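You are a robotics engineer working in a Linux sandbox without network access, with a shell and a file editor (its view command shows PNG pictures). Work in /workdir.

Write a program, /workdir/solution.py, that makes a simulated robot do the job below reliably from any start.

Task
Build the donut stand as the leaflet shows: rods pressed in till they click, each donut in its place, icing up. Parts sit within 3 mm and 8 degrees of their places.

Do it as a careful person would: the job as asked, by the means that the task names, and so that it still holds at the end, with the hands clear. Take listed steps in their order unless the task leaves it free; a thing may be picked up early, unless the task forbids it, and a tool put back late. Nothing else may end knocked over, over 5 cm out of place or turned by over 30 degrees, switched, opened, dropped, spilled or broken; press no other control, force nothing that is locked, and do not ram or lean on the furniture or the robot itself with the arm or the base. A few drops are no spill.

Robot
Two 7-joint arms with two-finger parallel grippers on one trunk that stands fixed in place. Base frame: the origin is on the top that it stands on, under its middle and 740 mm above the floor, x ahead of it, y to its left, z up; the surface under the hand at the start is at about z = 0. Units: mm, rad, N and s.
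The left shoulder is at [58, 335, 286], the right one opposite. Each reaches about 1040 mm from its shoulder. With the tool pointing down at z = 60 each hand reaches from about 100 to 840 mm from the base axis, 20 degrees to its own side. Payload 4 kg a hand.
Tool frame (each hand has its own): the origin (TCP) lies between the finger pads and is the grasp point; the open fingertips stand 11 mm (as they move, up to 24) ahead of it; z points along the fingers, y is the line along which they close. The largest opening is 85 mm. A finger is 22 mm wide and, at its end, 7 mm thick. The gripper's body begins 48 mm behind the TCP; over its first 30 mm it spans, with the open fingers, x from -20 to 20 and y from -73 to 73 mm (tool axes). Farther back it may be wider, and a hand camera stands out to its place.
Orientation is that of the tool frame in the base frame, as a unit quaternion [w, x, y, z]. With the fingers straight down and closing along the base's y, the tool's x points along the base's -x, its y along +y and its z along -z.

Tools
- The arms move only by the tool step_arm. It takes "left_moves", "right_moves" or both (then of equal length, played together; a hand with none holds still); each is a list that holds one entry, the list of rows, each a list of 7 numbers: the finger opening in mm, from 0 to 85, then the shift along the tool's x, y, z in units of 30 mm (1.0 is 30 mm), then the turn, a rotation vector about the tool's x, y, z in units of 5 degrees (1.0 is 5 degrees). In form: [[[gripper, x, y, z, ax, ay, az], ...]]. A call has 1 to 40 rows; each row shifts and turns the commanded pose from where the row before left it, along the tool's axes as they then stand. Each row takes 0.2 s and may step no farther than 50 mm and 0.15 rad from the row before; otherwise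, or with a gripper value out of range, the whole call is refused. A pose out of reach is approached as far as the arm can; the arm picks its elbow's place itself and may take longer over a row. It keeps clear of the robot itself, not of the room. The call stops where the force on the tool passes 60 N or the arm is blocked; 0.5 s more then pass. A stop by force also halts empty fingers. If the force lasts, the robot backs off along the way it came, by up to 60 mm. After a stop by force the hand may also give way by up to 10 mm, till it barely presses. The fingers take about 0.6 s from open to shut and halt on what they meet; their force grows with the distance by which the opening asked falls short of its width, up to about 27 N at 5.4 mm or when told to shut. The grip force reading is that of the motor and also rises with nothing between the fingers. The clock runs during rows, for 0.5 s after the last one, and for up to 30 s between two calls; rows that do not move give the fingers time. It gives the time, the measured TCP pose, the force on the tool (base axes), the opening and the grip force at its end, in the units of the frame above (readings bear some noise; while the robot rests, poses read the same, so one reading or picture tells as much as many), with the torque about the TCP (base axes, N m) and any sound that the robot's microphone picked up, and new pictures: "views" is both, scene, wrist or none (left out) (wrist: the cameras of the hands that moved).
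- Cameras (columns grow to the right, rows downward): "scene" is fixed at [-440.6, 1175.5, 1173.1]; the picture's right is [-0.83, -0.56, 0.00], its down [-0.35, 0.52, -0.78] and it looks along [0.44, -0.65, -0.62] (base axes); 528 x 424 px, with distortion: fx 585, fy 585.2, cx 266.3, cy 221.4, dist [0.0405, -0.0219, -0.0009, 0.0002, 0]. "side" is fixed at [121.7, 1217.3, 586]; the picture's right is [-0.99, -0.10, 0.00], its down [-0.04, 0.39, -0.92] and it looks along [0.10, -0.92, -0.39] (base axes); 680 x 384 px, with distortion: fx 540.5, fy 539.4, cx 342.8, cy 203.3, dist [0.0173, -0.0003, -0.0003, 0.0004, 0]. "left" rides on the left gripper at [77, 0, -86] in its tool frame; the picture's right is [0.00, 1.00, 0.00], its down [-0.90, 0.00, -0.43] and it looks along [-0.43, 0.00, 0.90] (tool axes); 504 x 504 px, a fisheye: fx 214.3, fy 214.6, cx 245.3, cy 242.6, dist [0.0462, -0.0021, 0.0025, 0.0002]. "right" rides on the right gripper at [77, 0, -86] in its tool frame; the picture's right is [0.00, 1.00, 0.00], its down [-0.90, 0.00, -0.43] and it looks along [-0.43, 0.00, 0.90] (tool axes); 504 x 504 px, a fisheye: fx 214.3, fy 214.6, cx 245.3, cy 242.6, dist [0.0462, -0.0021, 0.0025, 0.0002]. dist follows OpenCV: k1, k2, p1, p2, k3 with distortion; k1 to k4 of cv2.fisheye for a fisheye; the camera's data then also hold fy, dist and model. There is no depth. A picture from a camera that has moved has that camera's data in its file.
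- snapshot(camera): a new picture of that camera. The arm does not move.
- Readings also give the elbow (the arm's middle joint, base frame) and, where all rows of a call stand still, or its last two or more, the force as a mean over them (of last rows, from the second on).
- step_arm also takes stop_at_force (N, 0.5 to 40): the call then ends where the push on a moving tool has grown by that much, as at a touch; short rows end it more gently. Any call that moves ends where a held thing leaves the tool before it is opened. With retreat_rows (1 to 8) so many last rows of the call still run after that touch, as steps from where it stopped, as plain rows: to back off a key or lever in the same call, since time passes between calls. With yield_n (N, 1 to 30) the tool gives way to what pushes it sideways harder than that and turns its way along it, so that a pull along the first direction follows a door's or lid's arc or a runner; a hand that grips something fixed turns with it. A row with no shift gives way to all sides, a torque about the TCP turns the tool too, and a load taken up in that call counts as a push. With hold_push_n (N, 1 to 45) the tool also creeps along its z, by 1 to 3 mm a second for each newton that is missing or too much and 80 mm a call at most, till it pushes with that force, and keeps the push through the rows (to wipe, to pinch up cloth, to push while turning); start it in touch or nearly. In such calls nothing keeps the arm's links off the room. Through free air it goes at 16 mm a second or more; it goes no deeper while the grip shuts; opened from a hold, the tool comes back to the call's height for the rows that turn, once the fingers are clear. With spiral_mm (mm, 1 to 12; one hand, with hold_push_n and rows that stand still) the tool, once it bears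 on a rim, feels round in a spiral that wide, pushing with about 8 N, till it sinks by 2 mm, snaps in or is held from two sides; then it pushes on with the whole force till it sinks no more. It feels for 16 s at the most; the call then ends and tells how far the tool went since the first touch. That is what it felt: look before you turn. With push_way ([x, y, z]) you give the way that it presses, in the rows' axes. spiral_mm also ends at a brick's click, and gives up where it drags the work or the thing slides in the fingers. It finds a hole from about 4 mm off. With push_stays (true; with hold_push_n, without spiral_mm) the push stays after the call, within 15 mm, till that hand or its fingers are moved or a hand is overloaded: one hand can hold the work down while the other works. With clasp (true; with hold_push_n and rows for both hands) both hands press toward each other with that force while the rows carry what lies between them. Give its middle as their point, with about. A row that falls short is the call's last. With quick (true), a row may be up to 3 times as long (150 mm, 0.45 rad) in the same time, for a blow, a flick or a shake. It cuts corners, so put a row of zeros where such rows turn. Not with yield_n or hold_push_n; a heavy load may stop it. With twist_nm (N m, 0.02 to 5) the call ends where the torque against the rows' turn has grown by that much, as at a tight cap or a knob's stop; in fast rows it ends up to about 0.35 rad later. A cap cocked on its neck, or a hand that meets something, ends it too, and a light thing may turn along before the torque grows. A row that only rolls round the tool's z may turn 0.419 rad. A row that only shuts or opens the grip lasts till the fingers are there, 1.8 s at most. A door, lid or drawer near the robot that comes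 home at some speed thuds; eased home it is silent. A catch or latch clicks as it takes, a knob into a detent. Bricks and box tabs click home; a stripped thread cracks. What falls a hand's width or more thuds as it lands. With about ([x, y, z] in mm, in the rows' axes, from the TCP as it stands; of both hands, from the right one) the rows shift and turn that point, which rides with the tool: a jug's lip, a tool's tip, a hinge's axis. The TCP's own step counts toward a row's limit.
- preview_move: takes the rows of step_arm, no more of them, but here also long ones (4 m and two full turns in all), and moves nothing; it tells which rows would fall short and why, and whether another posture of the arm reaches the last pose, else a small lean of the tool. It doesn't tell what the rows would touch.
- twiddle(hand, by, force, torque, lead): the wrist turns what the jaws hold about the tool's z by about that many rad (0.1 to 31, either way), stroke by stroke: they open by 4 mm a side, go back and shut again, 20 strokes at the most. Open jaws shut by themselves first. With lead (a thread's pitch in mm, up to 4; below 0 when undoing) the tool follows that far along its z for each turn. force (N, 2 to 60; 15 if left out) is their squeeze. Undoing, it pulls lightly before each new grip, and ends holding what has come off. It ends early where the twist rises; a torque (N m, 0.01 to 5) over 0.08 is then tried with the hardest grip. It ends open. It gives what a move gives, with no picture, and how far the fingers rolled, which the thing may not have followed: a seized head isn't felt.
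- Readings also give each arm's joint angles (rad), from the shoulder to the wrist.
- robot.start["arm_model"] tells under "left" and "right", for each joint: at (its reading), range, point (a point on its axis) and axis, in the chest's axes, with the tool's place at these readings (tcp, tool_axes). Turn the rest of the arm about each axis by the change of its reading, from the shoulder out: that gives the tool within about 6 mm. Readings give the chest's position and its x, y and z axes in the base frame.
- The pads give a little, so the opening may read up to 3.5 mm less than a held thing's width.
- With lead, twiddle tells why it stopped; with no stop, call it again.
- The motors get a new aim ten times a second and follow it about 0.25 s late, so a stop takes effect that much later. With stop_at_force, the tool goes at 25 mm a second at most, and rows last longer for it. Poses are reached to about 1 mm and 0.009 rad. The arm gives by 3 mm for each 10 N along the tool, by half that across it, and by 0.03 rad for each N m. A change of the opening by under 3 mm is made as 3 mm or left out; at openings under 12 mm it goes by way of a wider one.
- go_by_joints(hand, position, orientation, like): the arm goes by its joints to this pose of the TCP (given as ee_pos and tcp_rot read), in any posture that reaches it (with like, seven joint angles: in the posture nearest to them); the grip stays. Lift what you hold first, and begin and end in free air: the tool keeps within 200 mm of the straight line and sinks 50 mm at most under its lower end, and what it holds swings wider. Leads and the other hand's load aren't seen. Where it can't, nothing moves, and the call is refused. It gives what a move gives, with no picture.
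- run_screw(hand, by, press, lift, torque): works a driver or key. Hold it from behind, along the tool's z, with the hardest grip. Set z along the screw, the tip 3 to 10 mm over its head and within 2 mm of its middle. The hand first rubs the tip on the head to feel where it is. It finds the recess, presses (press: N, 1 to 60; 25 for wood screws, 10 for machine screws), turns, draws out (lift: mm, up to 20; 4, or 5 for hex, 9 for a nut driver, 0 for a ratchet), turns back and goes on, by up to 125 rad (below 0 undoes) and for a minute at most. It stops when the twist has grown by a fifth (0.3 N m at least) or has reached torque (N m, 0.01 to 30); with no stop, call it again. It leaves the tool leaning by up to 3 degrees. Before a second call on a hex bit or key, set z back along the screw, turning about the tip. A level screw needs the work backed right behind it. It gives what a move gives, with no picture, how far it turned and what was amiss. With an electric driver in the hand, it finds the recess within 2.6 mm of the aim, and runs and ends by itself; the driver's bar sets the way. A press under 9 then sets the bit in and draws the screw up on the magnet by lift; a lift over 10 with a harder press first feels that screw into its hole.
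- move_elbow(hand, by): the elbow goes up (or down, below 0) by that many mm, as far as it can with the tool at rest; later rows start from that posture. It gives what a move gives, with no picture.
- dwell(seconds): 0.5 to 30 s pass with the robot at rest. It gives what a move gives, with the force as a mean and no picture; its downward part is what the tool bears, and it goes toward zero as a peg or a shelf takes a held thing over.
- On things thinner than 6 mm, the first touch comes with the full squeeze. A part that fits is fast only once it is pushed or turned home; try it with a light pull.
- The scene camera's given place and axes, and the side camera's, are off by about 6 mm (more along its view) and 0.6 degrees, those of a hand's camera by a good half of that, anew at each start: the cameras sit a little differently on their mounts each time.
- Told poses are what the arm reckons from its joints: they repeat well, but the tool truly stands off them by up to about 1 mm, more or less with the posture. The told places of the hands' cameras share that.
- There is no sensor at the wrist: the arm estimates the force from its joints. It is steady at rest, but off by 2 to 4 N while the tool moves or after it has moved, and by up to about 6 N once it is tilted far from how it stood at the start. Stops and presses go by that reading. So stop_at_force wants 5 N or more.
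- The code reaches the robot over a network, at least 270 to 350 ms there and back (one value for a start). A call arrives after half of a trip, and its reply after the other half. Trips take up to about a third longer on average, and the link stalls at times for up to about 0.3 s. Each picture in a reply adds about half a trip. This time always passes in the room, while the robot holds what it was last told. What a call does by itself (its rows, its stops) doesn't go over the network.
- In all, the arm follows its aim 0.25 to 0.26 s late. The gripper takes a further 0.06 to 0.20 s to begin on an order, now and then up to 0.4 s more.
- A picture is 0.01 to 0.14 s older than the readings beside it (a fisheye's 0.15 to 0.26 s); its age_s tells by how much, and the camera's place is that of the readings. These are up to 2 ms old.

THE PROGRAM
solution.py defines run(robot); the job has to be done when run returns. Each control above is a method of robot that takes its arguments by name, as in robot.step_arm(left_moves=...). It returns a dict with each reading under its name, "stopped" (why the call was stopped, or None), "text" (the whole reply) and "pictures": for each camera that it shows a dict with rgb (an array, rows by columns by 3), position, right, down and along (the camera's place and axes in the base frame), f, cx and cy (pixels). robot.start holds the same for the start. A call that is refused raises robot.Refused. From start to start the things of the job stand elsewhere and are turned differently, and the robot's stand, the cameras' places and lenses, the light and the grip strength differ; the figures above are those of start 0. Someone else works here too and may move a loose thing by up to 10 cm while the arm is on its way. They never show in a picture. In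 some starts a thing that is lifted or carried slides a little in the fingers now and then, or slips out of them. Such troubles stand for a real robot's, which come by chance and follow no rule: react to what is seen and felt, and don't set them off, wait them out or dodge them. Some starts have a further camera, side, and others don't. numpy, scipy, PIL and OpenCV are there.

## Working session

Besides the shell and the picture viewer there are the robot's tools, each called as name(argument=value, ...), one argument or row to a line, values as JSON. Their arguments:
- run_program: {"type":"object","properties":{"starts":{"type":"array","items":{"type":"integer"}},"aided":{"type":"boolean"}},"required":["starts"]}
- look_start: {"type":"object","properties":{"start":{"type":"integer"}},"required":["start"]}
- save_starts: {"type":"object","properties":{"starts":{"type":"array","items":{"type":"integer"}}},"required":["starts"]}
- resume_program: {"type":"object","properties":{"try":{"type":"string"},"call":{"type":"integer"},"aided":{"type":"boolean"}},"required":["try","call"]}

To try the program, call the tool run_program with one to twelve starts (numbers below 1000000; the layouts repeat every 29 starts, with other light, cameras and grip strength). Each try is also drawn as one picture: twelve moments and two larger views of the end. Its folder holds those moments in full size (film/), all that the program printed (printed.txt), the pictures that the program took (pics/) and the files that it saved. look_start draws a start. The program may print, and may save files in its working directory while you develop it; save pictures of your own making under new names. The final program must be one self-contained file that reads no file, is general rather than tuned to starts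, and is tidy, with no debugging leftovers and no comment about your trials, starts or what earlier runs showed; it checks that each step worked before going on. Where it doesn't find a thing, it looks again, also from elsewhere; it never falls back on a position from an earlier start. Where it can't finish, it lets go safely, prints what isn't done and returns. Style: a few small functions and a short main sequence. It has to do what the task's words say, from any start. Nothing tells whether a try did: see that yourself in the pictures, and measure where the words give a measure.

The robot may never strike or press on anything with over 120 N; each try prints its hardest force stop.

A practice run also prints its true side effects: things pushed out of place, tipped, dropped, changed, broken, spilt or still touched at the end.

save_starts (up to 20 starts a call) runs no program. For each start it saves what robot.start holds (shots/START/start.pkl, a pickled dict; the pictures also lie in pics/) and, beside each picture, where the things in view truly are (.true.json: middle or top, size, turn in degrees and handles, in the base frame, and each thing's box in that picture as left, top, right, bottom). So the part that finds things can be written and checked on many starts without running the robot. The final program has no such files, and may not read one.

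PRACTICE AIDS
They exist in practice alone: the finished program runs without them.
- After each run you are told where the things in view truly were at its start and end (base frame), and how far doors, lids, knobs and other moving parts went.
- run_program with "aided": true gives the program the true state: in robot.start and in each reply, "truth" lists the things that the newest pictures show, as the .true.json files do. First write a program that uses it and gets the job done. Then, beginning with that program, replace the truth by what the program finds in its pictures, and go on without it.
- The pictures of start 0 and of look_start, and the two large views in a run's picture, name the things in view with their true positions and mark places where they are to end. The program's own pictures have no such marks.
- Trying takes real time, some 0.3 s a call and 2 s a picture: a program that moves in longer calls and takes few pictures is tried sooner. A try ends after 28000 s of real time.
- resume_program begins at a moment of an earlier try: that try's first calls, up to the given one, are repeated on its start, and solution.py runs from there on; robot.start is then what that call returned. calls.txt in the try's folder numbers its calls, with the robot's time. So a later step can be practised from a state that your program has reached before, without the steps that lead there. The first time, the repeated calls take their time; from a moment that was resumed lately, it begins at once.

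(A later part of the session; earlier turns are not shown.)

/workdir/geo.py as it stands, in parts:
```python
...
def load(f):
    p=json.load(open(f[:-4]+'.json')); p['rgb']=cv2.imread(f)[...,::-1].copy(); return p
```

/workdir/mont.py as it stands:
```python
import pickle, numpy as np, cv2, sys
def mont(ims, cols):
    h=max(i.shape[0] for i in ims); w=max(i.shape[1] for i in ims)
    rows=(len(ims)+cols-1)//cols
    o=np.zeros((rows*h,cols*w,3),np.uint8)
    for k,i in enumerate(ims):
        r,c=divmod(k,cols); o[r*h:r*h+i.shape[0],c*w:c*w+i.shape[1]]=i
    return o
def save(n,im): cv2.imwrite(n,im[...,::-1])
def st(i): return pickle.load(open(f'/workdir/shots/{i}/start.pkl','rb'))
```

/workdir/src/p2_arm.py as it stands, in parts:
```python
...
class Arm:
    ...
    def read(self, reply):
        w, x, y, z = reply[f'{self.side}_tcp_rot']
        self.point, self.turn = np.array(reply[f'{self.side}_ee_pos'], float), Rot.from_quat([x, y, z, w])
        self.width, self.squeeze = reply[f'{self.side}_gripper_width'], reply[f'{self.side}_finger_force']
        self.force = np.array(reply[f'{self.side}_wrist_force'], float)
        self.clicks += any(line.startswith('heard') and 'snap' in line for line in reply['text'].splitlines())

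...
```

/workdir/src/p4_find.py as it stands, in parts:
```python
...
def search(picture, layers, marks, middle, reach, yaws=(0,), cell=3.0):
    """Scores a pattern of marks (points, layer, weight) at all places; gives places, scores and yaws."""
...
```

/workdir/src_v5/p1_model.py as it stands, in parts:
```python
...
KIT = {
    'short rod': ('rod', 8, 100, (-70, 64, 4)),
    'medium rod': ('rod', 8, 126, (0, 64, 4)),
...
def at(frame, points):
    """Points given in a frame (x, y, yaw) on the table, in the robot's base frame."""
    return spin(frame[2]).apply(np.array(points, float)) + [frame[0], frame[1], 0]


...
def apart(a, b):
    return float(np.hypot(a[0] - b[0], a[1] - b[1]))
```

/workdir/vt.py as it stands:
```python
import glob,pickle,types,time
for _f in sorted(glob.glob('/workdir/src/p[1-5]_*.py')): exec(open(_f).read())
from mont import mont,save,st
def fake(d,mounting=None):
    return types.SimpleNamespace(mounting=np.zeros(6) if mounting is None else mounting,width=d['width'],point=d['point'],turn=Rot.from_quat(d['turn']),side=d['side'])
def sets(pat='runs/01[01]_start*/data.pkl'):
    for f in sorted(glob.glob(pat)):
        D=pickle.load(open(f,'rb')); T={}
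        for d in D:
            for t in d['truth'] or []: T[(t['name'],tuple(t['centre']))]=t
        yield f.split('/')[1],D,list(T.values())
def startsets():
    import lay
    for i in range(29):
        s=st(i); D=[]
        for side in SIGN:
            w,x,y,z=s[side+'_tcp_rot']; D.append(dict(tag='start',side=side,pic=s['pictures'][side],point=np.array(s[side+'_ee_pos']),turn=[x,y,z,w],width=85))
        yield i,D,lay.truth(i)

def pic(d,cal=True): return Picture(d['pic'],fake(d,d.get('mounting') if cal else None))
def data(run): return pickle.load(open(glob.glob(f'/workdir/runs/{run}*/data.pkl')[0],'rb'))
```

```bash
cd /workdir && sed -n '/STEP 2/,/STEP 4/p' runs/038_start21/log.txt | awk '{n=substr($1,2)+0} n>=160 && n<=200' | grep -v "dwel\|picture\|every row" | cut -c1-140 | head -40; sed -n '/STEP 2/,/STEP 4/p' runs/038_start8/log.txt | awk '{n=substr($1,2)+0} n>=168 && n<=176' | grep -v "dwel\|picture\|every row" | cut -c1-140
```

```text
#160 t377 base [0.50 -0.40 -0.01 -0.00] 0.98
#161 t378  . step r 307.5 -51.7 136.6 F 0.9 2.1 -1.2 w 8.00 34.50 1.5 0.5 1.0 2.0 -0.5 0.9 2.0 e650 
#162 t380  . step r 319.1 -43.5 109.3 F 1.7 1.5 -0.4 w 8.00 34.90 1.4 0.6 0.9 2.0 -0.6 0.8 2.1 e634 
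#163 t386  . step r 319.2 -42.8 81.2 F 0.2 1.2 -0.8 w 8.00 34.90 1.4 0.6 0.8 2.0 -0.7 0.8 2.1 e621 stopped in row 27 (right hand): the force
#163 t386 touch [0.08 -0.18 -0.10] [0.20 1.20 -0.80]
#164 t387  . step r 319.2 -43.1 84.9 F 1.8 0.9 -2.4 w 8.00 35.30 1.4 0.6 0.8 2.0 -0.7 0.8 2.1 e623 
#165 t387 foot [-1.48 -1.09 0.00] 1.00
#166 t389  . step r 309.3 -52.5 85.8 F 2.5 1.9 -1.4 w 8.00 34.70 1.4 0.6 0.8 2.1 -0.7 0.7 2.1 e630 
#167 t392  . step r 310.0 -52.9 75.5 F 1.4 1.7 0.1 w 8.00 34.90 1.4 0.6 0.8 2.1 -0.7 0.7 2.1 e625 
#168 t395  . step r 305.4 -53.9 64.4 F -6.8 2.5 -1.2 w 7.60 34.20 1.4 0.6 0.8 2.1 -0.7 0.7 2.2 e620 heard: snap | stopped in row 11 (right h
#168 t395 tried [0.00 0.00 0.00] [-2.12 -4.42 -16.78] 19.00 [-6.80 2.50 -1.20]
#168 t395 pressed [305.40 -53.90 64.40] [-6.80 2.50 -1.20]
#169 t396  . step r 304.9 -54.0 64.4 F -0.1 4.2 -5.0 w 7.60 34.40 1.4 0.6 0.8 2.1 -0.7 0.7 2.2 e622 
#170 t398  . step r 304.9 -54.0 64.4 F 2.0 2.6 -0.5 w 38.40 0.10 1.4 0.6 0.8 2.1 -0.7 0.7 2.2 e622 
#171 t399  . step r 306.2 -54.7 81.5 F 2.1 1.7 0.1 w 38.40 0.00 1.4 0.6 0.8 2.1 -0.7 0.7 2.1 e630 
#172 t401  . step r 305.5 -55.0 234.2 F 2.0 2.6 0.7 w 38.40 0.00 1.7 0.3 1.1 1.9 -0.3 1.1 1.8 e682 
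#173 t402  . step r 308.5 -52.9 279.7 F 1.3 2.2 -1.6 w 38.40 0.10 1.7 0.3 1.1 1.8 -0.3 1.3 1.8 e690 
#173 t402 STEP 3 disc left
#173 t402 take disc right -36 56 40 0.68
#174 t406  . step r 308.3 -53.2 279.0 F 0.8 2.0 -1.2 w 69.50 0.00 1.7 0.3 1.1 1.8 -0.3 1.3 1.8 e689 
#175 t419  . go_b r 282.7 -337.4 244.5 F 1.4 1.7 1.4 w 69.50 0.00 1.0 0.4 1.0 1.9 0.0 1.5 -2.4 e664 
#177 t421  . step r 282.1 -337.8 123.8 F 0.8 1.5 1.1 w 69.50 0.10 0.9 0.7 0.9 2.1 -0.1 1.1 -2.3 e606 
#178 t422  . step r 282.7 -337.7 114.0 F 1.2 2.7 1.3 w 69.50 0.00 0.9 0.7 0.9 2.1 -0.2 1.1 -2.3 e600 
#179 t422 ring 0.86 [0.00 -1.50 0.00] [0.48 -2.12 1.02] 1.00
#180 t424  . step r 282.8 -337.6 114.2 F 1.4 2.7 1.3 w 69.50 0.10 0.9 0.7 0.9 2.1 -0.2 1.1 -2.3 e600 
#181 t425  . step r 283.4 -339.4 98.8 F 3.0 2.8 0.6 w 69.50 0.10 0.9 0.8 0.9 2.1 -0.2 1.0 -2.3 e590 
#182 t426  . step r 283.5 -339.1 84.2 F 1.9 2.7 0.1 w 69.50 0.00 0.9 0.8 0.8 2.1 -0.2 1.0 -2.3 e580 
#183 t428  . step r 282.6 -340.0 44.3 F 1.6 1.8 1.1 w 69.50 0.20 0.8 0.9 0.8 2.1 -0.3 0.9 -2.3 e551 
#184 t428 ring 0.88 [0.00 0.00 0.00] [-0.33 0.44 0.74] 1.00
#185 t431  . step r 282.9 -339.4 44.7 F 1.7 1.6 0.4 w 54.00 34.50 0.8 0.9 0.8 2.1 -0.3 0.9 -2.3 e551 
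#186 t433 grip 54.00 34.40 [-0.52 -0.12 0.27]
#187 t435  . step r 282.8 -339.3 69.0 F 1.0 3.1 -1.0 w 54.00 34.30 0.8 0.8 0.8 2.1 -0.2 1.0 -2.3 e571 
#188 t436  . step r 282.8 -339.2 124.4 F 1.9 3.5 -1.5 w 54.00 34.30 0.9 0.7 0.9 2.1 -0.1 1.1 -2.3 e608 
#189 t438  . step r 282.7 -337.6 244.1 F 1.3 3.7 0.1 w 54.00 34.90 1.0 0.4 1.0 1.9 0.0 1.5 -2.4 e665 
#189 t438 set 260 0.69
#190 t441  . go_b r 298.7 139.0 244.7 F 0.7 1.0 -1.1 w 54.00 34.90 1.5 0.6 0.0 1.5 0.7 1.2 -1.9 e643 
#192 t443  . step r 299.3 138.1 199.0 F 0.3 2.0 0.6 w 54.00 34.60 1.5 0.6 0.0 1.6 0.7 1.1 -2.0 e630 
#193 t444  . step r 299.6 138.5 193.6 F 1.4 2.2 1.0 w 54.00 34.10 1.5 0.6 0.0 1.6 0.7 1.1 -2.0 e628 
#194 t444 base [-15.55 -1.07 5.75 0.74] 0.79
#195 t446  . step r 299.3 138.0 194.6 F 0.9 1.9 -0.1 w 54.00 34.80 1.5 0.6 0.0 1.6 0.7 1.0 -1.9 e637 
#168 t375  . step r 332.2 9.1 62.5 F -3.1 -3.1 -6.1 w 7.60 36.90 0.4 0.8 -0.7 1.9 0.7 0.8 0.8 e594 
#169 t377  . step r 332.1 9.0 62.4 F -0.3 0.1 1.8 w 38.40 0.00 0.4 0.8 -0.7 1.9 0.7 0.8 0.8 e594 
#170 t378  . step r 333.9 10.5 82.1 F -2.6 -0.5 1.1 w 38.40 0.10 0.4 0.7 -0.7 1.8 0.6 0.8 0.8 e604 
#171 t380  . step r 333.4 10.6 228.7 F -1.2 -1.3 1.0 w 38.40 0.00 0.3 0.5 -0.9 1.6 0.4 1.2 1.0 e654 
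#172 t381  . step r 333.5 7.2 273.9 F -1.1 1.3 0.9 w 38.40 0.00 0.3 0.5 -0.9 1.5 0.4 1.3 1.0 e664 
#172 t381 STEP 3 disc left
#172 t381 take disc right -36 56 80 0.68
#173 t384  . step r 333.2 7.5 273.7 F -1.0 1.0 0.5 w 69.70 0.00 0.3 0.5 -0.9 1.5 0.4 1.3 1.0 e663 
#174 t395  . go_b r 266.5 -155.5 244.7 F -0.2 0.0 -0.3 w 69.70 0.00 1.6 0.5 0.9 1.8 0.0 1.5 -2.4 e652 
#176 t397  . step r 266.2 -156.4 124.0 F -0.9 0.1 1.3 w 69.70 0.00 1.5 0.7 0.8 1.9 -0.1 1.2 -2.4 e599 
```

```bash
cd /workdir && for r in 038_start21 038_start8; do sed -n '/STEP 2/,/STEP 3/p' runs/$r/log.txt | grep " take \| set "; done; cat > t22.py <<'E'
from vt import *
import re
# middle rod top in the tool frame when the short rod is home, for all runs
for f in sorted(glob.glob('runs/0[23]*/data.pkl')):
    D=pickle.load(open(f,'rb')); L=open(f.replace('data.pkl','log.txt')).read()
    ds=[d for d in D if d['step']==('short rod','right')]; m=re.search(r'STEP 2.*?pressed \[(.*?)\]',L,re.S)
    if not ds or not m: continue
    d=ds[-1]; p=np.array(m.group(1).split(),float); R=Rot.from_quat(d['turn'])
    top=at(d['base'],[0,16,160]); b=[np.array(t['centre']) for e in D for t in e['truth'] or [] if 'base' in t['name']]
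    moved=max(apart(x,b[0]) for x in b) if b else -1
    print(f[5:17],d['side'],R.inv().apply(top-p).round(),'moved',round(moved))
E
python3 t22.py | sort -t'[' -k2 -n
```

```text
#140 t341 take short rod right 0 8 260 0.60
#155 t366 set 40 0.49
#139 t324 take short rod right 0 8 80 0.64
#154 t349 set 40 0.44
038_start24/ right [-74.  60. -96.] moved 0
020_start5/d right [-72.  82. -79.] moved 0
023_start15/ right [  66.  -60. -100.] moved 5
030_start0/d right [ 70.  60. -95.] moved 0
038_start8/d right [ 70.  58. -90.] moved 6
023_start17/ right [ 71. -61. -95.] moved 0
023_start9/d right [ 71.  60. -95.] moved 0
028_start11/ right [ 71. -61. -95.] moved 0
030_start19/ right [ 71.  61. -94.] moved 0
038_start22/ right [ 71.  62. -94.] moved 0
038_start25/ right [ 71.  63. -95.] moved 0
038_start27/ right [ 71.  60. -95.] moved 0
020_start1/d right [ 72. -62. -95.] moved 1
020_start2/d right [ 72.  61. -96.] moved 0
020_start3/d right [ 72. -60. -96.] moved 0
020_start4/d right [ 72.  61. -96.] moved 0
022_start7/d right [ 72.  61. -95.] moved 0
023_start10/ right [ 72. -61. -95.] moved 0
023_start18/ right [ 72. -60. -95.] moved 0
038_start20/ right [ 72.  61. -96.] moved 0
038_start21/ right [ 72.  64. -96.] moved 15
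038_start23/ right [ 72. -61. -95.] moved 0
038_start26/ right [ 72.  60. -95.] moved 0
023_start14/ right [ 73.  61. -94.] moved 0
023_start16/ right [ 73.  61. -95.] moved 0
023_start11/ right [ 74. -61. -95.] moved 0
023_start13/ right [ 74.  61. -95.] moved 0
028_start13/ right [ 74.  61. -95.] moved 0
038_start12/ right [ 74. -61. -95.] moved 0
```

```bash
cd /workdir && for r in 038_start8 023_start15 038_start22; do echo $r; sed -n '/STEP 2/,/STEP 3/p' runs/$r/log.txt | grep -v "dwel\|picture\|every row" | grep -A9 " foot " | sed -E 's/ (-?[0-9]\.[0-9] ){7}e[0-9]+//' | cut -c1-130; done; grep -h "pressed" runs/0[23]*/log.txt | awk '{print $7,$8,$9}' | tr -d '[]' | awk '{if ($1*$1+$2*$2>25) print}' | tr '\n' ';'
```

```text
038_start8
#164 t366 foot [1.27 -0.47 0.00] 1.00
#165 t368  . step r 333.7 7.2 85.5 F -0.9 0.5 -0.1 w 8.10 36.50 
#166 t371  . step r 334.6 8.1 76.6 F -1.9 -1.8 -0.1 w 8.10 36.00 
#167 t374  . step r 334.4 10.7 70.1 F 2.9 14.3 -9.0 w 8.10 38.30 heard: snap | stopped in row 12 (right hand): the force on the to
#167 t374 tried [0.00 0.00 0.00] [-2.83 1.41 -11.40] 19.00 [2.90 14.30 -9.00]
#167 t374 pressed [334.40 10.70 70.10] [2.90 14.30 -9.00]
#168 t375  . step r 332.2 9.1 62.5 F -3.1 -3.1 -6.1 w 7.60 36.90 
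#169 t377  . step r 332.1 9.0 62.4 F -0.3 0.1 1.8 w 38.40 0.00 
#170 t378  . step r 333.9 10.5 82.1 F -2.6 -0.5 1.1 w 38.40 0.10 
#171 t380  . step r 333.4 10.6 228.7 F -1.2 -1.3 1.0 w 38.40 0.00 
023_start15
#194 t404 foot [0.95 0.28 0.00] 1.00
#195 t406  . step r 374.5 -451.5 84.6 F -1.2 -0.4 -1.1 w 8.00 35.90 
#196 t407  . step r 374.6 -452.2 79.4 F -0.4 0.2 -0.6 w 8.00 35.80 stopped in row 3 (right hand): the force on the tool changed by
#196 t407 tried [0.00 0.00 0.00] [0.18 0.20 -1.20] 19.00 [-0.40 0.20 -0.60]
#197 t408  . step r 374.4 -452.2 84.6 F -0.8 0.5 -1.7 w 8.00 35.70 
#198 t409  . step r 374.3 -452.1 84.4 F -0.9 0.4 -1.6 w 8.00 35.50 
#199 t411  . step r 375.6 -451.2 72.9 F 0.3 3.2 -0.5 w 8.30 35.40 stopped in row 4 (right hand): the force on the tool changed by 
#199 t411 tried [0.00 0.00 0.00] [-1.12 0.33 -7.70] 19.00 [0.30 3.20 -0.50]
#200 t412  . step r 375.4 -451.0 71.2 F 1.9 3.7 3.0 w 8.30 36.10 
#201 t413  . step r 375.8 -450.7 67.6 F -0.8 1.6 2.3 w 8.30 36.30 
038_start22
#163 t370 foot [1.56 0.41 0.00] 1.00
#164 t372  . step r 337.3 18.5 85.6 F -0.6 0.2 -1.7 w 8.00 41.00 
#165 t375  . step r 337.7 18.3 76.9 F 0.7 -0.1 0.0 w 8.00 40.80 
#166 t378  . step r 338.2 18.5 67.1 F -0.8 -1.6 0.6 w 8.00 41.70 stopped in row 12 (right hand): the force on the tool changed by 
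#166 t378 tried [0.00 0.00 0.00] [0.02 -0.04 -14.70] 19.00 [-0.80 -1.60 0.60]
#167 t379  . step r 338.2 18.5 66.9 F -1.6 -2.9 6.3 w 8.00 40.90 
#168 t380  . step r 338.3 18.6 66.8 F -2.5 -4.2 12.6 w 8.00 40.60 
#169 t381  . step r 338.1 18.2 65.7 F -4.3 -5.0 18.9 w 8.00 40.50 heard: snap
#169 t381 pressed [338.10 18.20 65.70] [-4.30 -5.00 18.90]
#170 t382  . step r 338.0 18.1 65.7 F 0.3 0.3 1.0 w 8.00 40.80 
-0.80 -5.40 19.10;-0.80 -6.70 18.00;-1.60 -5.80 20.10;-7.40 -5.10 18.70;-3.50 -4.50 14.20;-3.20 -7.10 16.90;-2.80 -4.50 14.80;-5.00 -3.60 13.40;-2.20 -5.40 10.10;-6.10 1.00 14.70;-1.60 12.00 34.40;0.20 -6.20 14.80;-1.70 -5.90 11.40;-6.20 2.50 -2.90;-6.00 -2.40 18.20;-0.40 -5.10 15.60;-1.70 -5.20 13.20;-3.00 -4.40 12.00;-2.20 -6.00 17.50;-3.00 -4.50 15.40;-6.80 2.50 -1.20;-4.30 -5.00 18.90;-0.10 -7.40 15.80;-1.80 -5.60 14.40;-1.50 -5.70 11.90;2.90 14.30 -9.00;
```

```bash
cd /workdir && for r in 038_start22 038_start26; do echo $r; sed -n '/STEP 15/,/not on its rod/p' runs/$r/log.txt | grep -v " \. step\| \. dwel\|picture\|every row" | sed -E 's/ (-?[0-9]\.[0-9] ){7}e[0-9]+//' | cut -c1-130 | awk '/tried/{c++; if(c>7&&c<20) next} {print}'; done; grep -h " base \[" runs/03[08]*/log.txt | awk '{print $NF}' | sort -n | awk '{a[NR]=$1} END{print NR,a[1],a[2],a[3],a[4],a[6],a[10],a[20],a[int(NR/2)]}'
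```

```text
038_start22
#673 t1298 STEP 15 rose right
#673 t1298 take rose left 12 23 0 0.90
#675 t1314  . go_b l 208.0 -276.7 249.5 F 0.3 -1.3 1.3 w 37.60 0.10 
#679 t1317 rack [-3.18 0.61 -0.32 -0.09] 0.64
#685 t1327 grip 22.90 40.60 [-0.50 0.15 0.19]
#688 t1332 set 0 0.72
#689 t1345  . go_b l 338.9 19.3 248.8 F 0.5 -2.4 2.0 w 22.90 40.90 
#693 t1348 base [0.04 0.42 -0.16 -0.41] 0.95
#696 t1355 tried [0.00 0.00 0.00] [0.99 0.58 -0.19] 18.00 [-0.40 -1.30 2.40]
#699 t1359 tried [0.00 0.00 0.00] [0.37 0.11 -1.40] 18.00 [-1.10 -1.50 1.80]
#702 t1364 tried [-1.30 0.00 0.00] [-1.55 0.10 -0.89] 18.00 [0.40 -1.80 2.10]
#705 t1368 tried [1.30 0.00 0.00] [1.17 -0.21 -1.49] 18.00 [1.30 -2.70 3.00]
#708 t1373 tried [0.00 -1.30 0.00] [0.26 -1.81 -1.49] 18.00 [-1.10 -1.40 2.00]
#711 t1377 tried [0.00 1.30 0.00] [0.28 1.07 -1.69] 18.00 [-3.60 -2.40 0.80]
#714 t1382 tried [-1.30 -1.30 0.00] [-0.89 -1.27 -1.69] 18.00 [-1.70 -1.00 3.10]
#722 t1394 take rose left 0 3 180 0.46
#724 t1404  . go_b l 341.8 24.1 292.4 F 1.4 -1.5 -0.2 w 36.30 0.10 
#728 t1412 pinch 0.00 33.10 [0.80 -1.00 3.10]
#731 t1416 TROUBLE it is not on its rod
038_start26
#621 t1216 STEP 15 rose right
#621 t1216 take rose left 0 23 180 0.70
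#622 t1224  . go_b r 150.0 -819.5 349.5 F 0.2 -1.3 -0.1 w 67.30 0.10 
#624 t1233  . go_b l 224.2 -237.3 246.7 F 0.3 0.2 1.1 w 37.10 0.10 
#628 t1236 rack [1.00 -2.00 0.03 -0.14] 1.00
#634 t1246 grip 22.80 40.40 [0.46 0.47 -0.44]
#637 t1251 set 180 0.74
#638 t1259  . go_b l 161.3 88.6 247.3 F 0.6 -0.6 0.8 w 22.80 40.80 
#641 t1262 TROUBLE the left hand did not get to [162.  88. 170.] (out of reach)
#643 t1264 set 180 0.70
#644 t1271  . go_b l 224.9 -237.1 247.5 F -0.1 0.5 1.3 w 22.80 40.70 
#648 t1274 rack [0.35 0.06 -0.02 -0.01] 1.00
#651 t1283 tried [0.00 0.00 0.00] [-0.10 1.51 -16.10] 20 [0.20 1.30 0.70]
#656 t1297  . go_b l 149.9 819.8 350.4 F 0.2 0.4 -0.2 w 36.70 0.10 
#657 t1300  . go_b r 330.1 -619.5 329.4 F 0.2 -0.6 -0.7 w 67.30 0.00 
#659 t1306  . go_b r 329.7 -200.3 330.0 F 1.0 -1.0 -1.2 w 67.30 0.10 
#661 t1311  . go_b r 149.1 -820.0 349.4 F 0.7 -0.6 0.6 w 67.30 0.00 
#662 t1316  . go_b l 329.7 219.7 330.3 F 0.0 0.8 0.9 w 36.70 0.00 
#663 t1316 again base 0.46 [3.00 3.00 0.00]
#663 t1316 again rack 0.92 [0.00 12.00 0.00]
#663 t1316 stock [338.72 -271.21 255.32] 19
#663 t1316 take rose left 12 23 0 0.64
#665 t1327  . go_b l 243.4 -290.7 249.3 F -0.1 1.3 1.0 w 36.70 0.00 
#669 t1330 rack [1.35 -0.32 0.10 0.08] 0.64
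#675 t1340 grip 22.80 40.80 [-0.83 0.39 -0.71]
#678 t1344 set 0 0.69
#679 t1351  . go_b l 162.7 87.5 249.5 F 1.4 0.0 1.1 w 22.80 40.30 
#683 t1353 base [0.24 -0.00 -0.02 0.14] 0.99
#686 t1359 tried [0.00 0.00 0.00] [0.55 -0.16 1.60] 18.00 [0.80 0.50 0.70]
#689 t1363 tried [0.00 0.00 0.00] [-0.89 0.20 1.10] 18.00 [0.80 -0.30 1.20]
#692 t1368 tried [-1.30 0.00 0.00] [-1.11 0.52 1.20] 18.00 [-0.60 -0.60 0.80]
#695 t1372 tried [1.30 0.00 0.00] [0.95 0.27 1.00] 18.00 [1.30 -1.10 1.10]
#698 t1376 tried [0.00 -1.30 0.00] [-0.21 -1.48 1.20] 18.00 [0.50 0.30 1.00]
#701 t1380 tried [0.00 1.30 0.00] [0.46 1.49 0.90] 18.00 [2.00 -0.40 0.90]
#740 t1436 tried [-1.30 -2.60 0.00] [-1.18 -2.69 -1.20] 18.00 [-1.50 -0.50 1.60]
#743 t1441 tried [-1.30 2.60 0.00] [-0.98 2.64 -2.50] 18.00 [0.50 -0.20 0.90]
#747 t1446 tried [1.30 -2.60 0.00] [2.12 -2.34 -5.40] 18.00 [1.00 -0.20 0.50]
#751 t1452 take rose left 0 3 0 0.46
#753 t1455  . go_b l 158.5 83.2 292.6 F -0.1 0.0 -0.1 w 37.10 0.00 
#757 t1463 pinch 0.00 30.60 [-1.50 -0.30 1.70]
#760 t1467 TROUBLE it is not on its rod
205 0.05 0.13 0.14 0.18 0.27 0.47 0.74 0.97
```

```bash
cd /workdir && wc -l src/*.py && cat src/p1_model.py src/p2_arm.py
```

```text
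   67 src/dbg.py
  120 src/p1_model.py
  231 src/p2_arm.py
   55 src/p3_picture.py
  117 src/p4_find.py
  116 src/p5_edges.py
  112 src/p6_plan.py
  160 src/p7_job.py
  322 src/p8_hand.py
  141 src/p9_main.py
 1441 total
"""Builds the donut stand: rods, discs, donuts, finials and sign, in the leaflet's order."""
import collections
import functools
import itertools
from dataclasses import dataclass

import cv2
import numpy as np
from scipy.optimize import least_squares
from scipy.spatial.transform import Rotation as Rot

# ---------------------------------------------------------------- the kit (mm, degrees)

UP = np.array([0.0, 0.0, 1.0])
BASE_TOP, RACK_TOP, TRAY_TOP = 24.0, 20.0, 5.0
BUSHES = {'left': (-95, 16), 'middle': (0, 16), 'right': (95, 16)}
SLOT = (0, -51.1)
SEAT = 8.0
CAP_DEPTH, FIGURE_LEAN = 13.0, 9.5

# name: kind, width, height, place in the rack
KIT = {
    'short rod': ('rod', 8, 100, (-70, 64, 4)),
    'medium rod': ('rod', 8, 126, (0, 64, 4)),
    'long rod': ('rod', 8, 152, (70, 64, 4)),
    'horseshoe': ('finial', 23, 65, (-70, -70, RACK_TOP)),
    'trophy': ('finial', 23, 65, (0, -70, RACK_TOP)),
    'rose': ('finial', 23, 65, (70, -70, RACK_TOP)),
    'sign': ('sign', 72, 37, (0, -120, 4)),
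    'disc': ('disc', 56, 11, None),
    'chocolate': ('donut', 54, 26, None),
    'strawberry': ('donut', 54, 26, None),
    'vanilla': ('donut', 54, 26, None),
}
STEPS = [
    ('medium rod', 'left'), ('long rod', 'middle'), ('short rod', 'right'),
    ('disc', 'left'), ('disc', 'middle'), ('disc', 'right'),
    ('strawberry', 'left'), ('chocolate', 'middle'), ('vanilla', 'right'),
    ('vanilla', 'left'), ('strawberry', 'middle'), ('chocolate', 'right'),
    ('chocolate', 'left'), ('vanilla', 'middle'), ('strawberry', 'middle'),
    ('rose', 'right'), ('horseshoe', 'left'), ('trophy', 'middle'),
    ('sign', 'slot'),
]


class Trouble(Exception):
    """A step did not go as it should."""


class Slipped(Trouble):
    """The load has left the fingers."""


class Part:
    """A part of the kit; foot is the middle of its underside, axis the way from there to its top."""

    def __init__(self, name, foot, yaw=0.0, axis=UP):
        self.name, self.foot, self.yaw, self.axis = name, foot, yaw, axis
        self.kind, self.width, self.height, self.home = KIT[name]
        self.is_ring, self.lying = self.kind in ('disc', 'donut'), axis[2] < 0.75

    def along(self, share):
        return self.foot + share * self.height * self.axis

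    def axes(self, heading):
        """Its own axes, turned about its z by the heading."""
        tilt = np.arccos(self.axis[2]) * spin(bearing_of(self.axis)).apply([0, 1, 0])
        return Rot.from_rotvec(tilt) * spin(self.yaw + heading)

    def blocks(self):
        """Upright rounded boxes round it: x, y, yaw, half length, half width, radius, top."""
        if self.axis[2] < 1:
            top = max(self.foot[2], self.along(1)[2]) + 4
            return [(*self.along(0.5)[:2], bearing_of(self.axis), apart(self.foot, self.along(0.5)), 0, self.width / 2, top)]
        x, y, z = self.foot
        if self.kind == 'sign':
            return [(x, y, self.yaw, 36, 3, 0, z + self.height)]
        if self.kind == 'finial':
            return [(x, y, 0, 0, 0, 11.5, z + 22), (x, y, self.yaw, 21, 7, 0, z + self.height)]
        if self.kind == 'donut':
            return [(x, y, 0, 0, 0, 27, z + 19), (x, y, 0, 0, 0, 21, z + self.height)]
        return [(x, y, 0, 0, 0, self.width / 2, z + self.height)]

    def shells(self):
        """Point sets whose convex hulls hold it."""
        for x, y, yaw, length, width, radius, top in self.blocks():
            rim = circle(radius + 2, 12) + np.sign(circle(1, 12)) * [length, width, 0]
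            yield at((x, y, yaw), [*(rim + self.foot[2] * UP), *(rim + top * UP)])


def spin(yaw):
    return Rot.from_euler('z', yaw, degrees=True)


def at(frame, points):
    """Points given in a frame (x, y, yaw) on the table, in the robot's base frame."""
    return spin(frame[2]).apply(np.array(points, float)) + [frame[0], frame[1], 0]


def within(frame, points):
    """The reverse of at."""
    return spin(-frame[2]).apply(points - np.array([frame[0], frame[1], 0]))


def circle(radius, count=24):
    return radius * spin((np.arange(count)[:, None] + 0.5) * 360 / count).apply([1, 0, 0])


def bearing_of(way):
    return np.degrees(np.arctan2(way[1], way[0]))


def unit(v):
    return v / np.linalg.norm(v, axis=-1, keepdims=True)


def apart(a, b):
    return float(np.hypot(a[0] - b[0], a[1] - b[1]))


# ---------------------------------------------------------------- arms

SIGN = {'left': 1, 'right': -1}
UPPER_ARM, FOREARM, WRIST_TO_TCP = 421.0, 314.0, 309.5
TOUCH, CREEP = 6.0, 1.2  # the force that counts as a touch, and the stride in which one is felt for


def attitude(yaw, pitch=0.0):
    """Fingers down, the camera facing along yaw; a pitch below 0 brings the camera on top."""
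    return Rot.from_euler('ZY', [yaw, -pitch], degrees=True) * Rot.from_quat([0, 1, 0, 0])


def heading_of(turn):
    return bearing_of(turn.apply([0, 1, 0])) - 90


def posture(side, point, turn, swivel=0.0):
    """Joint angles for a tool pose, the elbow swivelled from on top, and their room to their ends."""
    def zyz(m):
        return np.arctan2(m[1, 2], m[0, 2]), np.arccos(np.clip(m[2, 2], -1, 1)), np.arctan2(m[2, 1], -m[2, 0])

    s = SIGN[side]
    wrist = point - WRIST_TO_TCP * turn.apply(UP) - [60, 330 * s, 286]
    span, bearing = np.linalg.norm(wrist), np.arctan2(wrist[1], wrist[0])
    elbow = np.arccos(np.clip((span ** 2 - UPPER_ARM ** 2 - FOREARM ** 2) / (2 * UPPER_ARM * FOREARM), -1, 1))
    lift = np.arccos(wrist[2] / span) - np.arcsin(min(1, FOREARM * np.sin(elbow) / span))
    upper = Rot.from_rotvec(swivel * wrist / span) * Rot.from_euler('ZY', [bearing, lift])
    a, b, c = zyz(upper.as_matrix()) if swivel else (bearing, lift, 0.0)
    if abs(c) > np.pi / 2:
        a, b, c = a - np.pi * np.sign(a), -b, c - np.pi * np.sign(c)
    roll, flex, twist = zyz(((upper * Rot.from_euler('y', elbow)).inv() * turn * spin(180)).as_matrix())
    room = min((span - 247) / 80, (728 - span) / 60, 2.0 - flex, flex - 0.3, 2.5 - abs(roll),
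               2.85 - abs(twist), 2.0 - abs(bearing), (np.hypot(*wrist[:2]) - 150) / 100)
    return [-s * a, b, s * c, elbow, s * roll, flex, s * twist], room


def fingertip(opening):
    """How far the fingertips stand ahead of the TCP."""
    return np.interp(opening, [0, 25, 55, 72, 85], [24, 23.5, 20, 15.5, 11])


def box(x0, x1, y0, y1, z0, z1):
    """Points on a box's surface."""
    ticks = [np.linspace(a, b, int((b - a) / 7) + 2) for a, b in ((x0, x1), (y0, y1), (z0, z1))]
    grid = np.stack(np.meshgrid(*ticks), -1).reshape(-1, 3)
    return grid[((grid == grid.min(0)) | (grid == grid.max(0))).any(1)]


def gripper(opening):
    """The gripper's pieces, as points in the tool frame."""
    half, tip = opening / 2, fingertip(opening)
    knee, root = np.array([0, half + 30, tip - 40]), np.array([0, 66, -68])
    outer = np.vstack([box(-14, 14, -14, 0, -3, 0) + p for p in np.linspace(knee, root, 8)])
    inner = np.vstack([box(-19, 19, 0, 10, -3, 0) + p for p in np.linspace([0, half + 3, tip - 38], [0, 12, -70], 8)])
    finger = [box(-11, 11, half, half + 9, tip - 37, tip), outer, inner]
    return finger + [p * [1, -1, 1] for p in finger] + [box(-20, 20, -36, 36, -78, -48),
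                                                        box(-32, 32, -42, 42, -100, -78)]


@functools.cache
def hull(opening):
    """Points all over the hand, its camera and the wrist, in the tool frame."""
    wrist = [circle(38 if z > -150 else 48, 30) + z * UP for z in range(-100, -330, -10)]
    return np.vstack([*gripper(opening), *wrist, box(-56, -30, -22, 22, -120, -80), box(66, 97, -14, 14, -112, -80),
                      box(38, 70, -10, 10, -122, -102), box(35, 85, -45, 45, -165, -135)])


def clearance(points, blocks):
    """The least distance of the points from the blocks."""
    blocks = np.array(blocks, float)
    blocks = blocks[np.hypot(*(blocks[:, :2] - points[0, :2]).T) - blocks[:, 3:6].sum(1) < 330]
    x, y, yaw, length, width, radius, top = blocks.T[..., None]
    dx, dy, c, s = points[:, 0] - x, points[:, 1] - y, np.cos(np.radians(yaw)), np.sin(np.radians(yaw))
    beside = np.hypot(np.maximum(abs(dx * c + dy * s) - length, 0), np.maximum(abs(dy * c - dx * s) - width, 0))
    return np.maximum(beside - radius, points[:, 2] - top).min(initial=100)


def best_posture(side, points, turn):
    """The posture at the first point that keeps most room at all of them, and that room."""
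    best = None, -np.inf
    for swivel in (0.0, 0.45, -0.45):
        found = [posture(side, point, turn, swivel) for point in points]
        room = min(0.45, *(r for _, r in found)) - 0.1 * abs(swivel)
        if room > best[1]:
            best = found[0][0], room
        if room > 0.35:
            break
    return best


def aloft(side, point, turn, height):
    """The point raised to travel height, and drawn toward the shoulder if it is far out."""
    high = np.array([point[0], point[1], max(height, point[2])])
    wrist = high - WRIST_TO_TCP * turn.apply(UP) - [60, 330 * SIGN[side], 286]
    excess = np.hypot(*wrist[:2]) - np.sqrt(650 ** 2 - wrist[2] ** 2)
    return high - max(0, excess) * unit(wrist * [1, 1, 0])


class Arm:
    """One arm: its last readings, the pose that it was last told, and its camera's mounting error."""

    def __init__(self, robot, side):
        self.robot, self.side, self.clicks, self.load = robot, side, 0, None
        self.read(robot.start)
        self.aim, self.facing, self.opening = self.point, self.turn, 85.0
        self.mounting = np.zeros(6)

    def read(self, reply):
        w, x, y, z = reply[f'{self.side}_tcp_rot']
        self.point, self.turn = np.array(reply[f'{self.side}_ee_pos'], float), Rot.from_quat([x, y, z, w])
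        self.width, self.squeeze = reply[f'{self.side}_gripper_width'], reply[f'{self.side}_finger_force']
        self.force = np.array(reply[f'{self.side}_wrist_force'], float)
        self.clicks += any(line.startswith('heard') and 'snap' in line for line in reply['text'].splitlines())

    def rest(self):
        """Waits a moment; gives the grip force."""
        self.read(self.robot.dwell(seconds=0.8))
        return self.squeeze

    def holds(self):
        """Whether the fingers bear on something; a doubtful reading is taken again at rest."""
        return (self.squeeze > 0.4 or any(self.rest() > 0.4 for _ in range(3))) and self.width > 3

    def settle(self, reply, point, turn):
        """Notes where a call toward a pose has left the hand, and that its load is still there; gives any stop."""
        self.read(reply)
        way, stop = point - self.aim, reply['stopped'] or 'out of reach' * ('out of reach' in reply['text'])
        if "row's line" in stop:
            point = self.aim + way * np.clip((self.point - self.aim) @ way / (way @ way), 0, 1)
        elif stop:
            point, turn = self.point, self.turn
        self.aim, self.facing = point, turn
        if self.load and not self.load.is_there():
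            self.load = None
            raise Slipped('it slipped out of the fingers')
        return stop

    def moves(self, rows):
        return {f'{self.side}_moves': [[[float(v) for v in (self.opening, *row)] for row in rows]]}

    def step(self, rows, point, turn, **feel):
        return self.settle(self.robot.step_arm(**self.moves(rows), **feel), point, turn)

    def move(self, point, stride=40, **feel):
        """Goes straight to the point; tells whether it got there, rather than to a touch that was asked for."""
        for _ in range(4):
            way = self.facing.inv().apply(point - self.aim)
            count = int(np.clip(np.ceil(np.linalg.norm(way) / stride), 1, 40))
            stop = self.step([[*way / count / 30, 0, 0, 0]] * count, point, self.facing, **feel)
            if 'left the tool' not in stop:
                break
        if stop and "row's line" not in stop:
            raise Trouble(f'the {self.side} hand did not get to {point.round()} ({stop})')
        return not stop

    def face(self, turn):
        """Turns the tool a little, on the spot."""
        way = (self.facing.inv() * turn).as_rotvec(degrees=True)
        count = int(np.linalg.norm(way) / 8) + 1
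        self.step([[0, 0, 0, *way / count / 5]] * count, self.aim, turn)

    def sink(self, by):
        """Goes straight down, creeping at the end; tells whether it got there, rather than to a touch."""
        end = self.aim - by * UP
        return ((by < 20 or self.move(end + 8 * UP, 10, stop_at_force=TOUCH))
                and self.move(end, CREEP, stop_at_force=TOUCH))

    def grip(self, *openings):
        """Moves the fingers through the openings in turn."""
        self.opening, self.load = openings[-1], None
        rows = [[float(opening)] + [0.0] * 6 for opening in (*openings, self.opening, self.opening)]
        self.settle(self.robot.step_arm(**{f'{self.side}_moves': [rows]}), self.aim, self.facing)

    def swing(self, point, turn, onward=(), choosy=True):
        """Goes through free air by the joints, into a posture that also suits the onward points."""
        x, y, z, w = turn.as_quat().tolist()
        wish = {'like': [float(q) for q in best_posture(self.side, [point, *onward], turn)[0]]} if choosy else {}
        try:
            reply = self.robot.go_by_joints(hand=self.side, position=point.tolist(), orientation=[w, x, y, z], **wish)
        except self.robot.Refused:
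            return False
        return not self.settle(reply, point, turn)

    def rows_through(self, poses):
        """The rows that lead through the poses, or none if the arm would fall short of one."""
        rows = [[*r.inv().apply(q - p) / 30, *(r.inv() * t).as_rotvec(True) / 5]
                for (p, r), (q, t) in itertools.pairwise([(self.aim, self.facing), *poses])]
        fine = len(rows) <= 40 and 'every row is in reach' in self.robot.preview_move(**self.moves(rows))['text']
        return rows if fine else []

    def reaches(self, points):
        return not points or bool(self.rows_through([(point, self.facing) for point in points]))

    def glide(self, point, turn, onward=()):
        """Goes straight through free air, turning whichever way round keeps the onward points in reach too."""
        short = (heading_of(turn) - heading_of(self.facing) + 180) % 360 - 180
        for yaw in (short, short - np.copysign(360, short)):
            lean = ((spin(yaw) * self.facing).inv() * turn).as_rotvec(degrees=True)
            count = int(max(np.linalg.norm(point - self.aim) / 45, (abs(yaw) + np.linalg.norm(lean)) / 8)) + 1
            poses = [(self.aim + s * (point - self.aim), spin(s * yaw) * self.facing * Rot.from_rotvec(s * lean, True))
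                     for s in np.linspace(0, 1, count + 1)[1:]]
            if rows := self.rows_through(poses + [(p, turn) for p in onward]):
                return not self.step(rows[:count], point, turn)
        return False

    def jump(self, point, turn, onward=()):
        """Gets to a pose from which the onward points are in reach, if need be by a detour; tells whether it did."""
        front = np.array([420.0, 280.0 * SIGN[self.side], 380.0]), attitude(180)
        ways = self.swing, self.glide, self.swing, self.glide, functools.partial(self.swing, choosy=False)
        for attempt, go in enumerate(ways):
            if attempt > 1 and not self.swing(*front):
                self.glide(*front)
            if go(point, turn, onward) and self.reaches(onward):
                return True
        return False

    def rise(self):
        """Goes up to where the hand is above everything."""
        if self.aim[2] < 220:
            self.move(np.array([*self.aim[:2], 220]))
        self.move(aloft(self.side, self.aim, self.facing, 290))

    def park(self):
        spot = np.array([150.0, 820.0 * SIGN[self.side], 350.0])
        if np.linalg.norm(self.point - spot) > 20:
            self.jump(spot, attitude(-110 * SIGN[self.side]))

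    def look(self):
        return Picture(self.robot.snapshot(camera=self.side)['pictures'][self.side], self)
```

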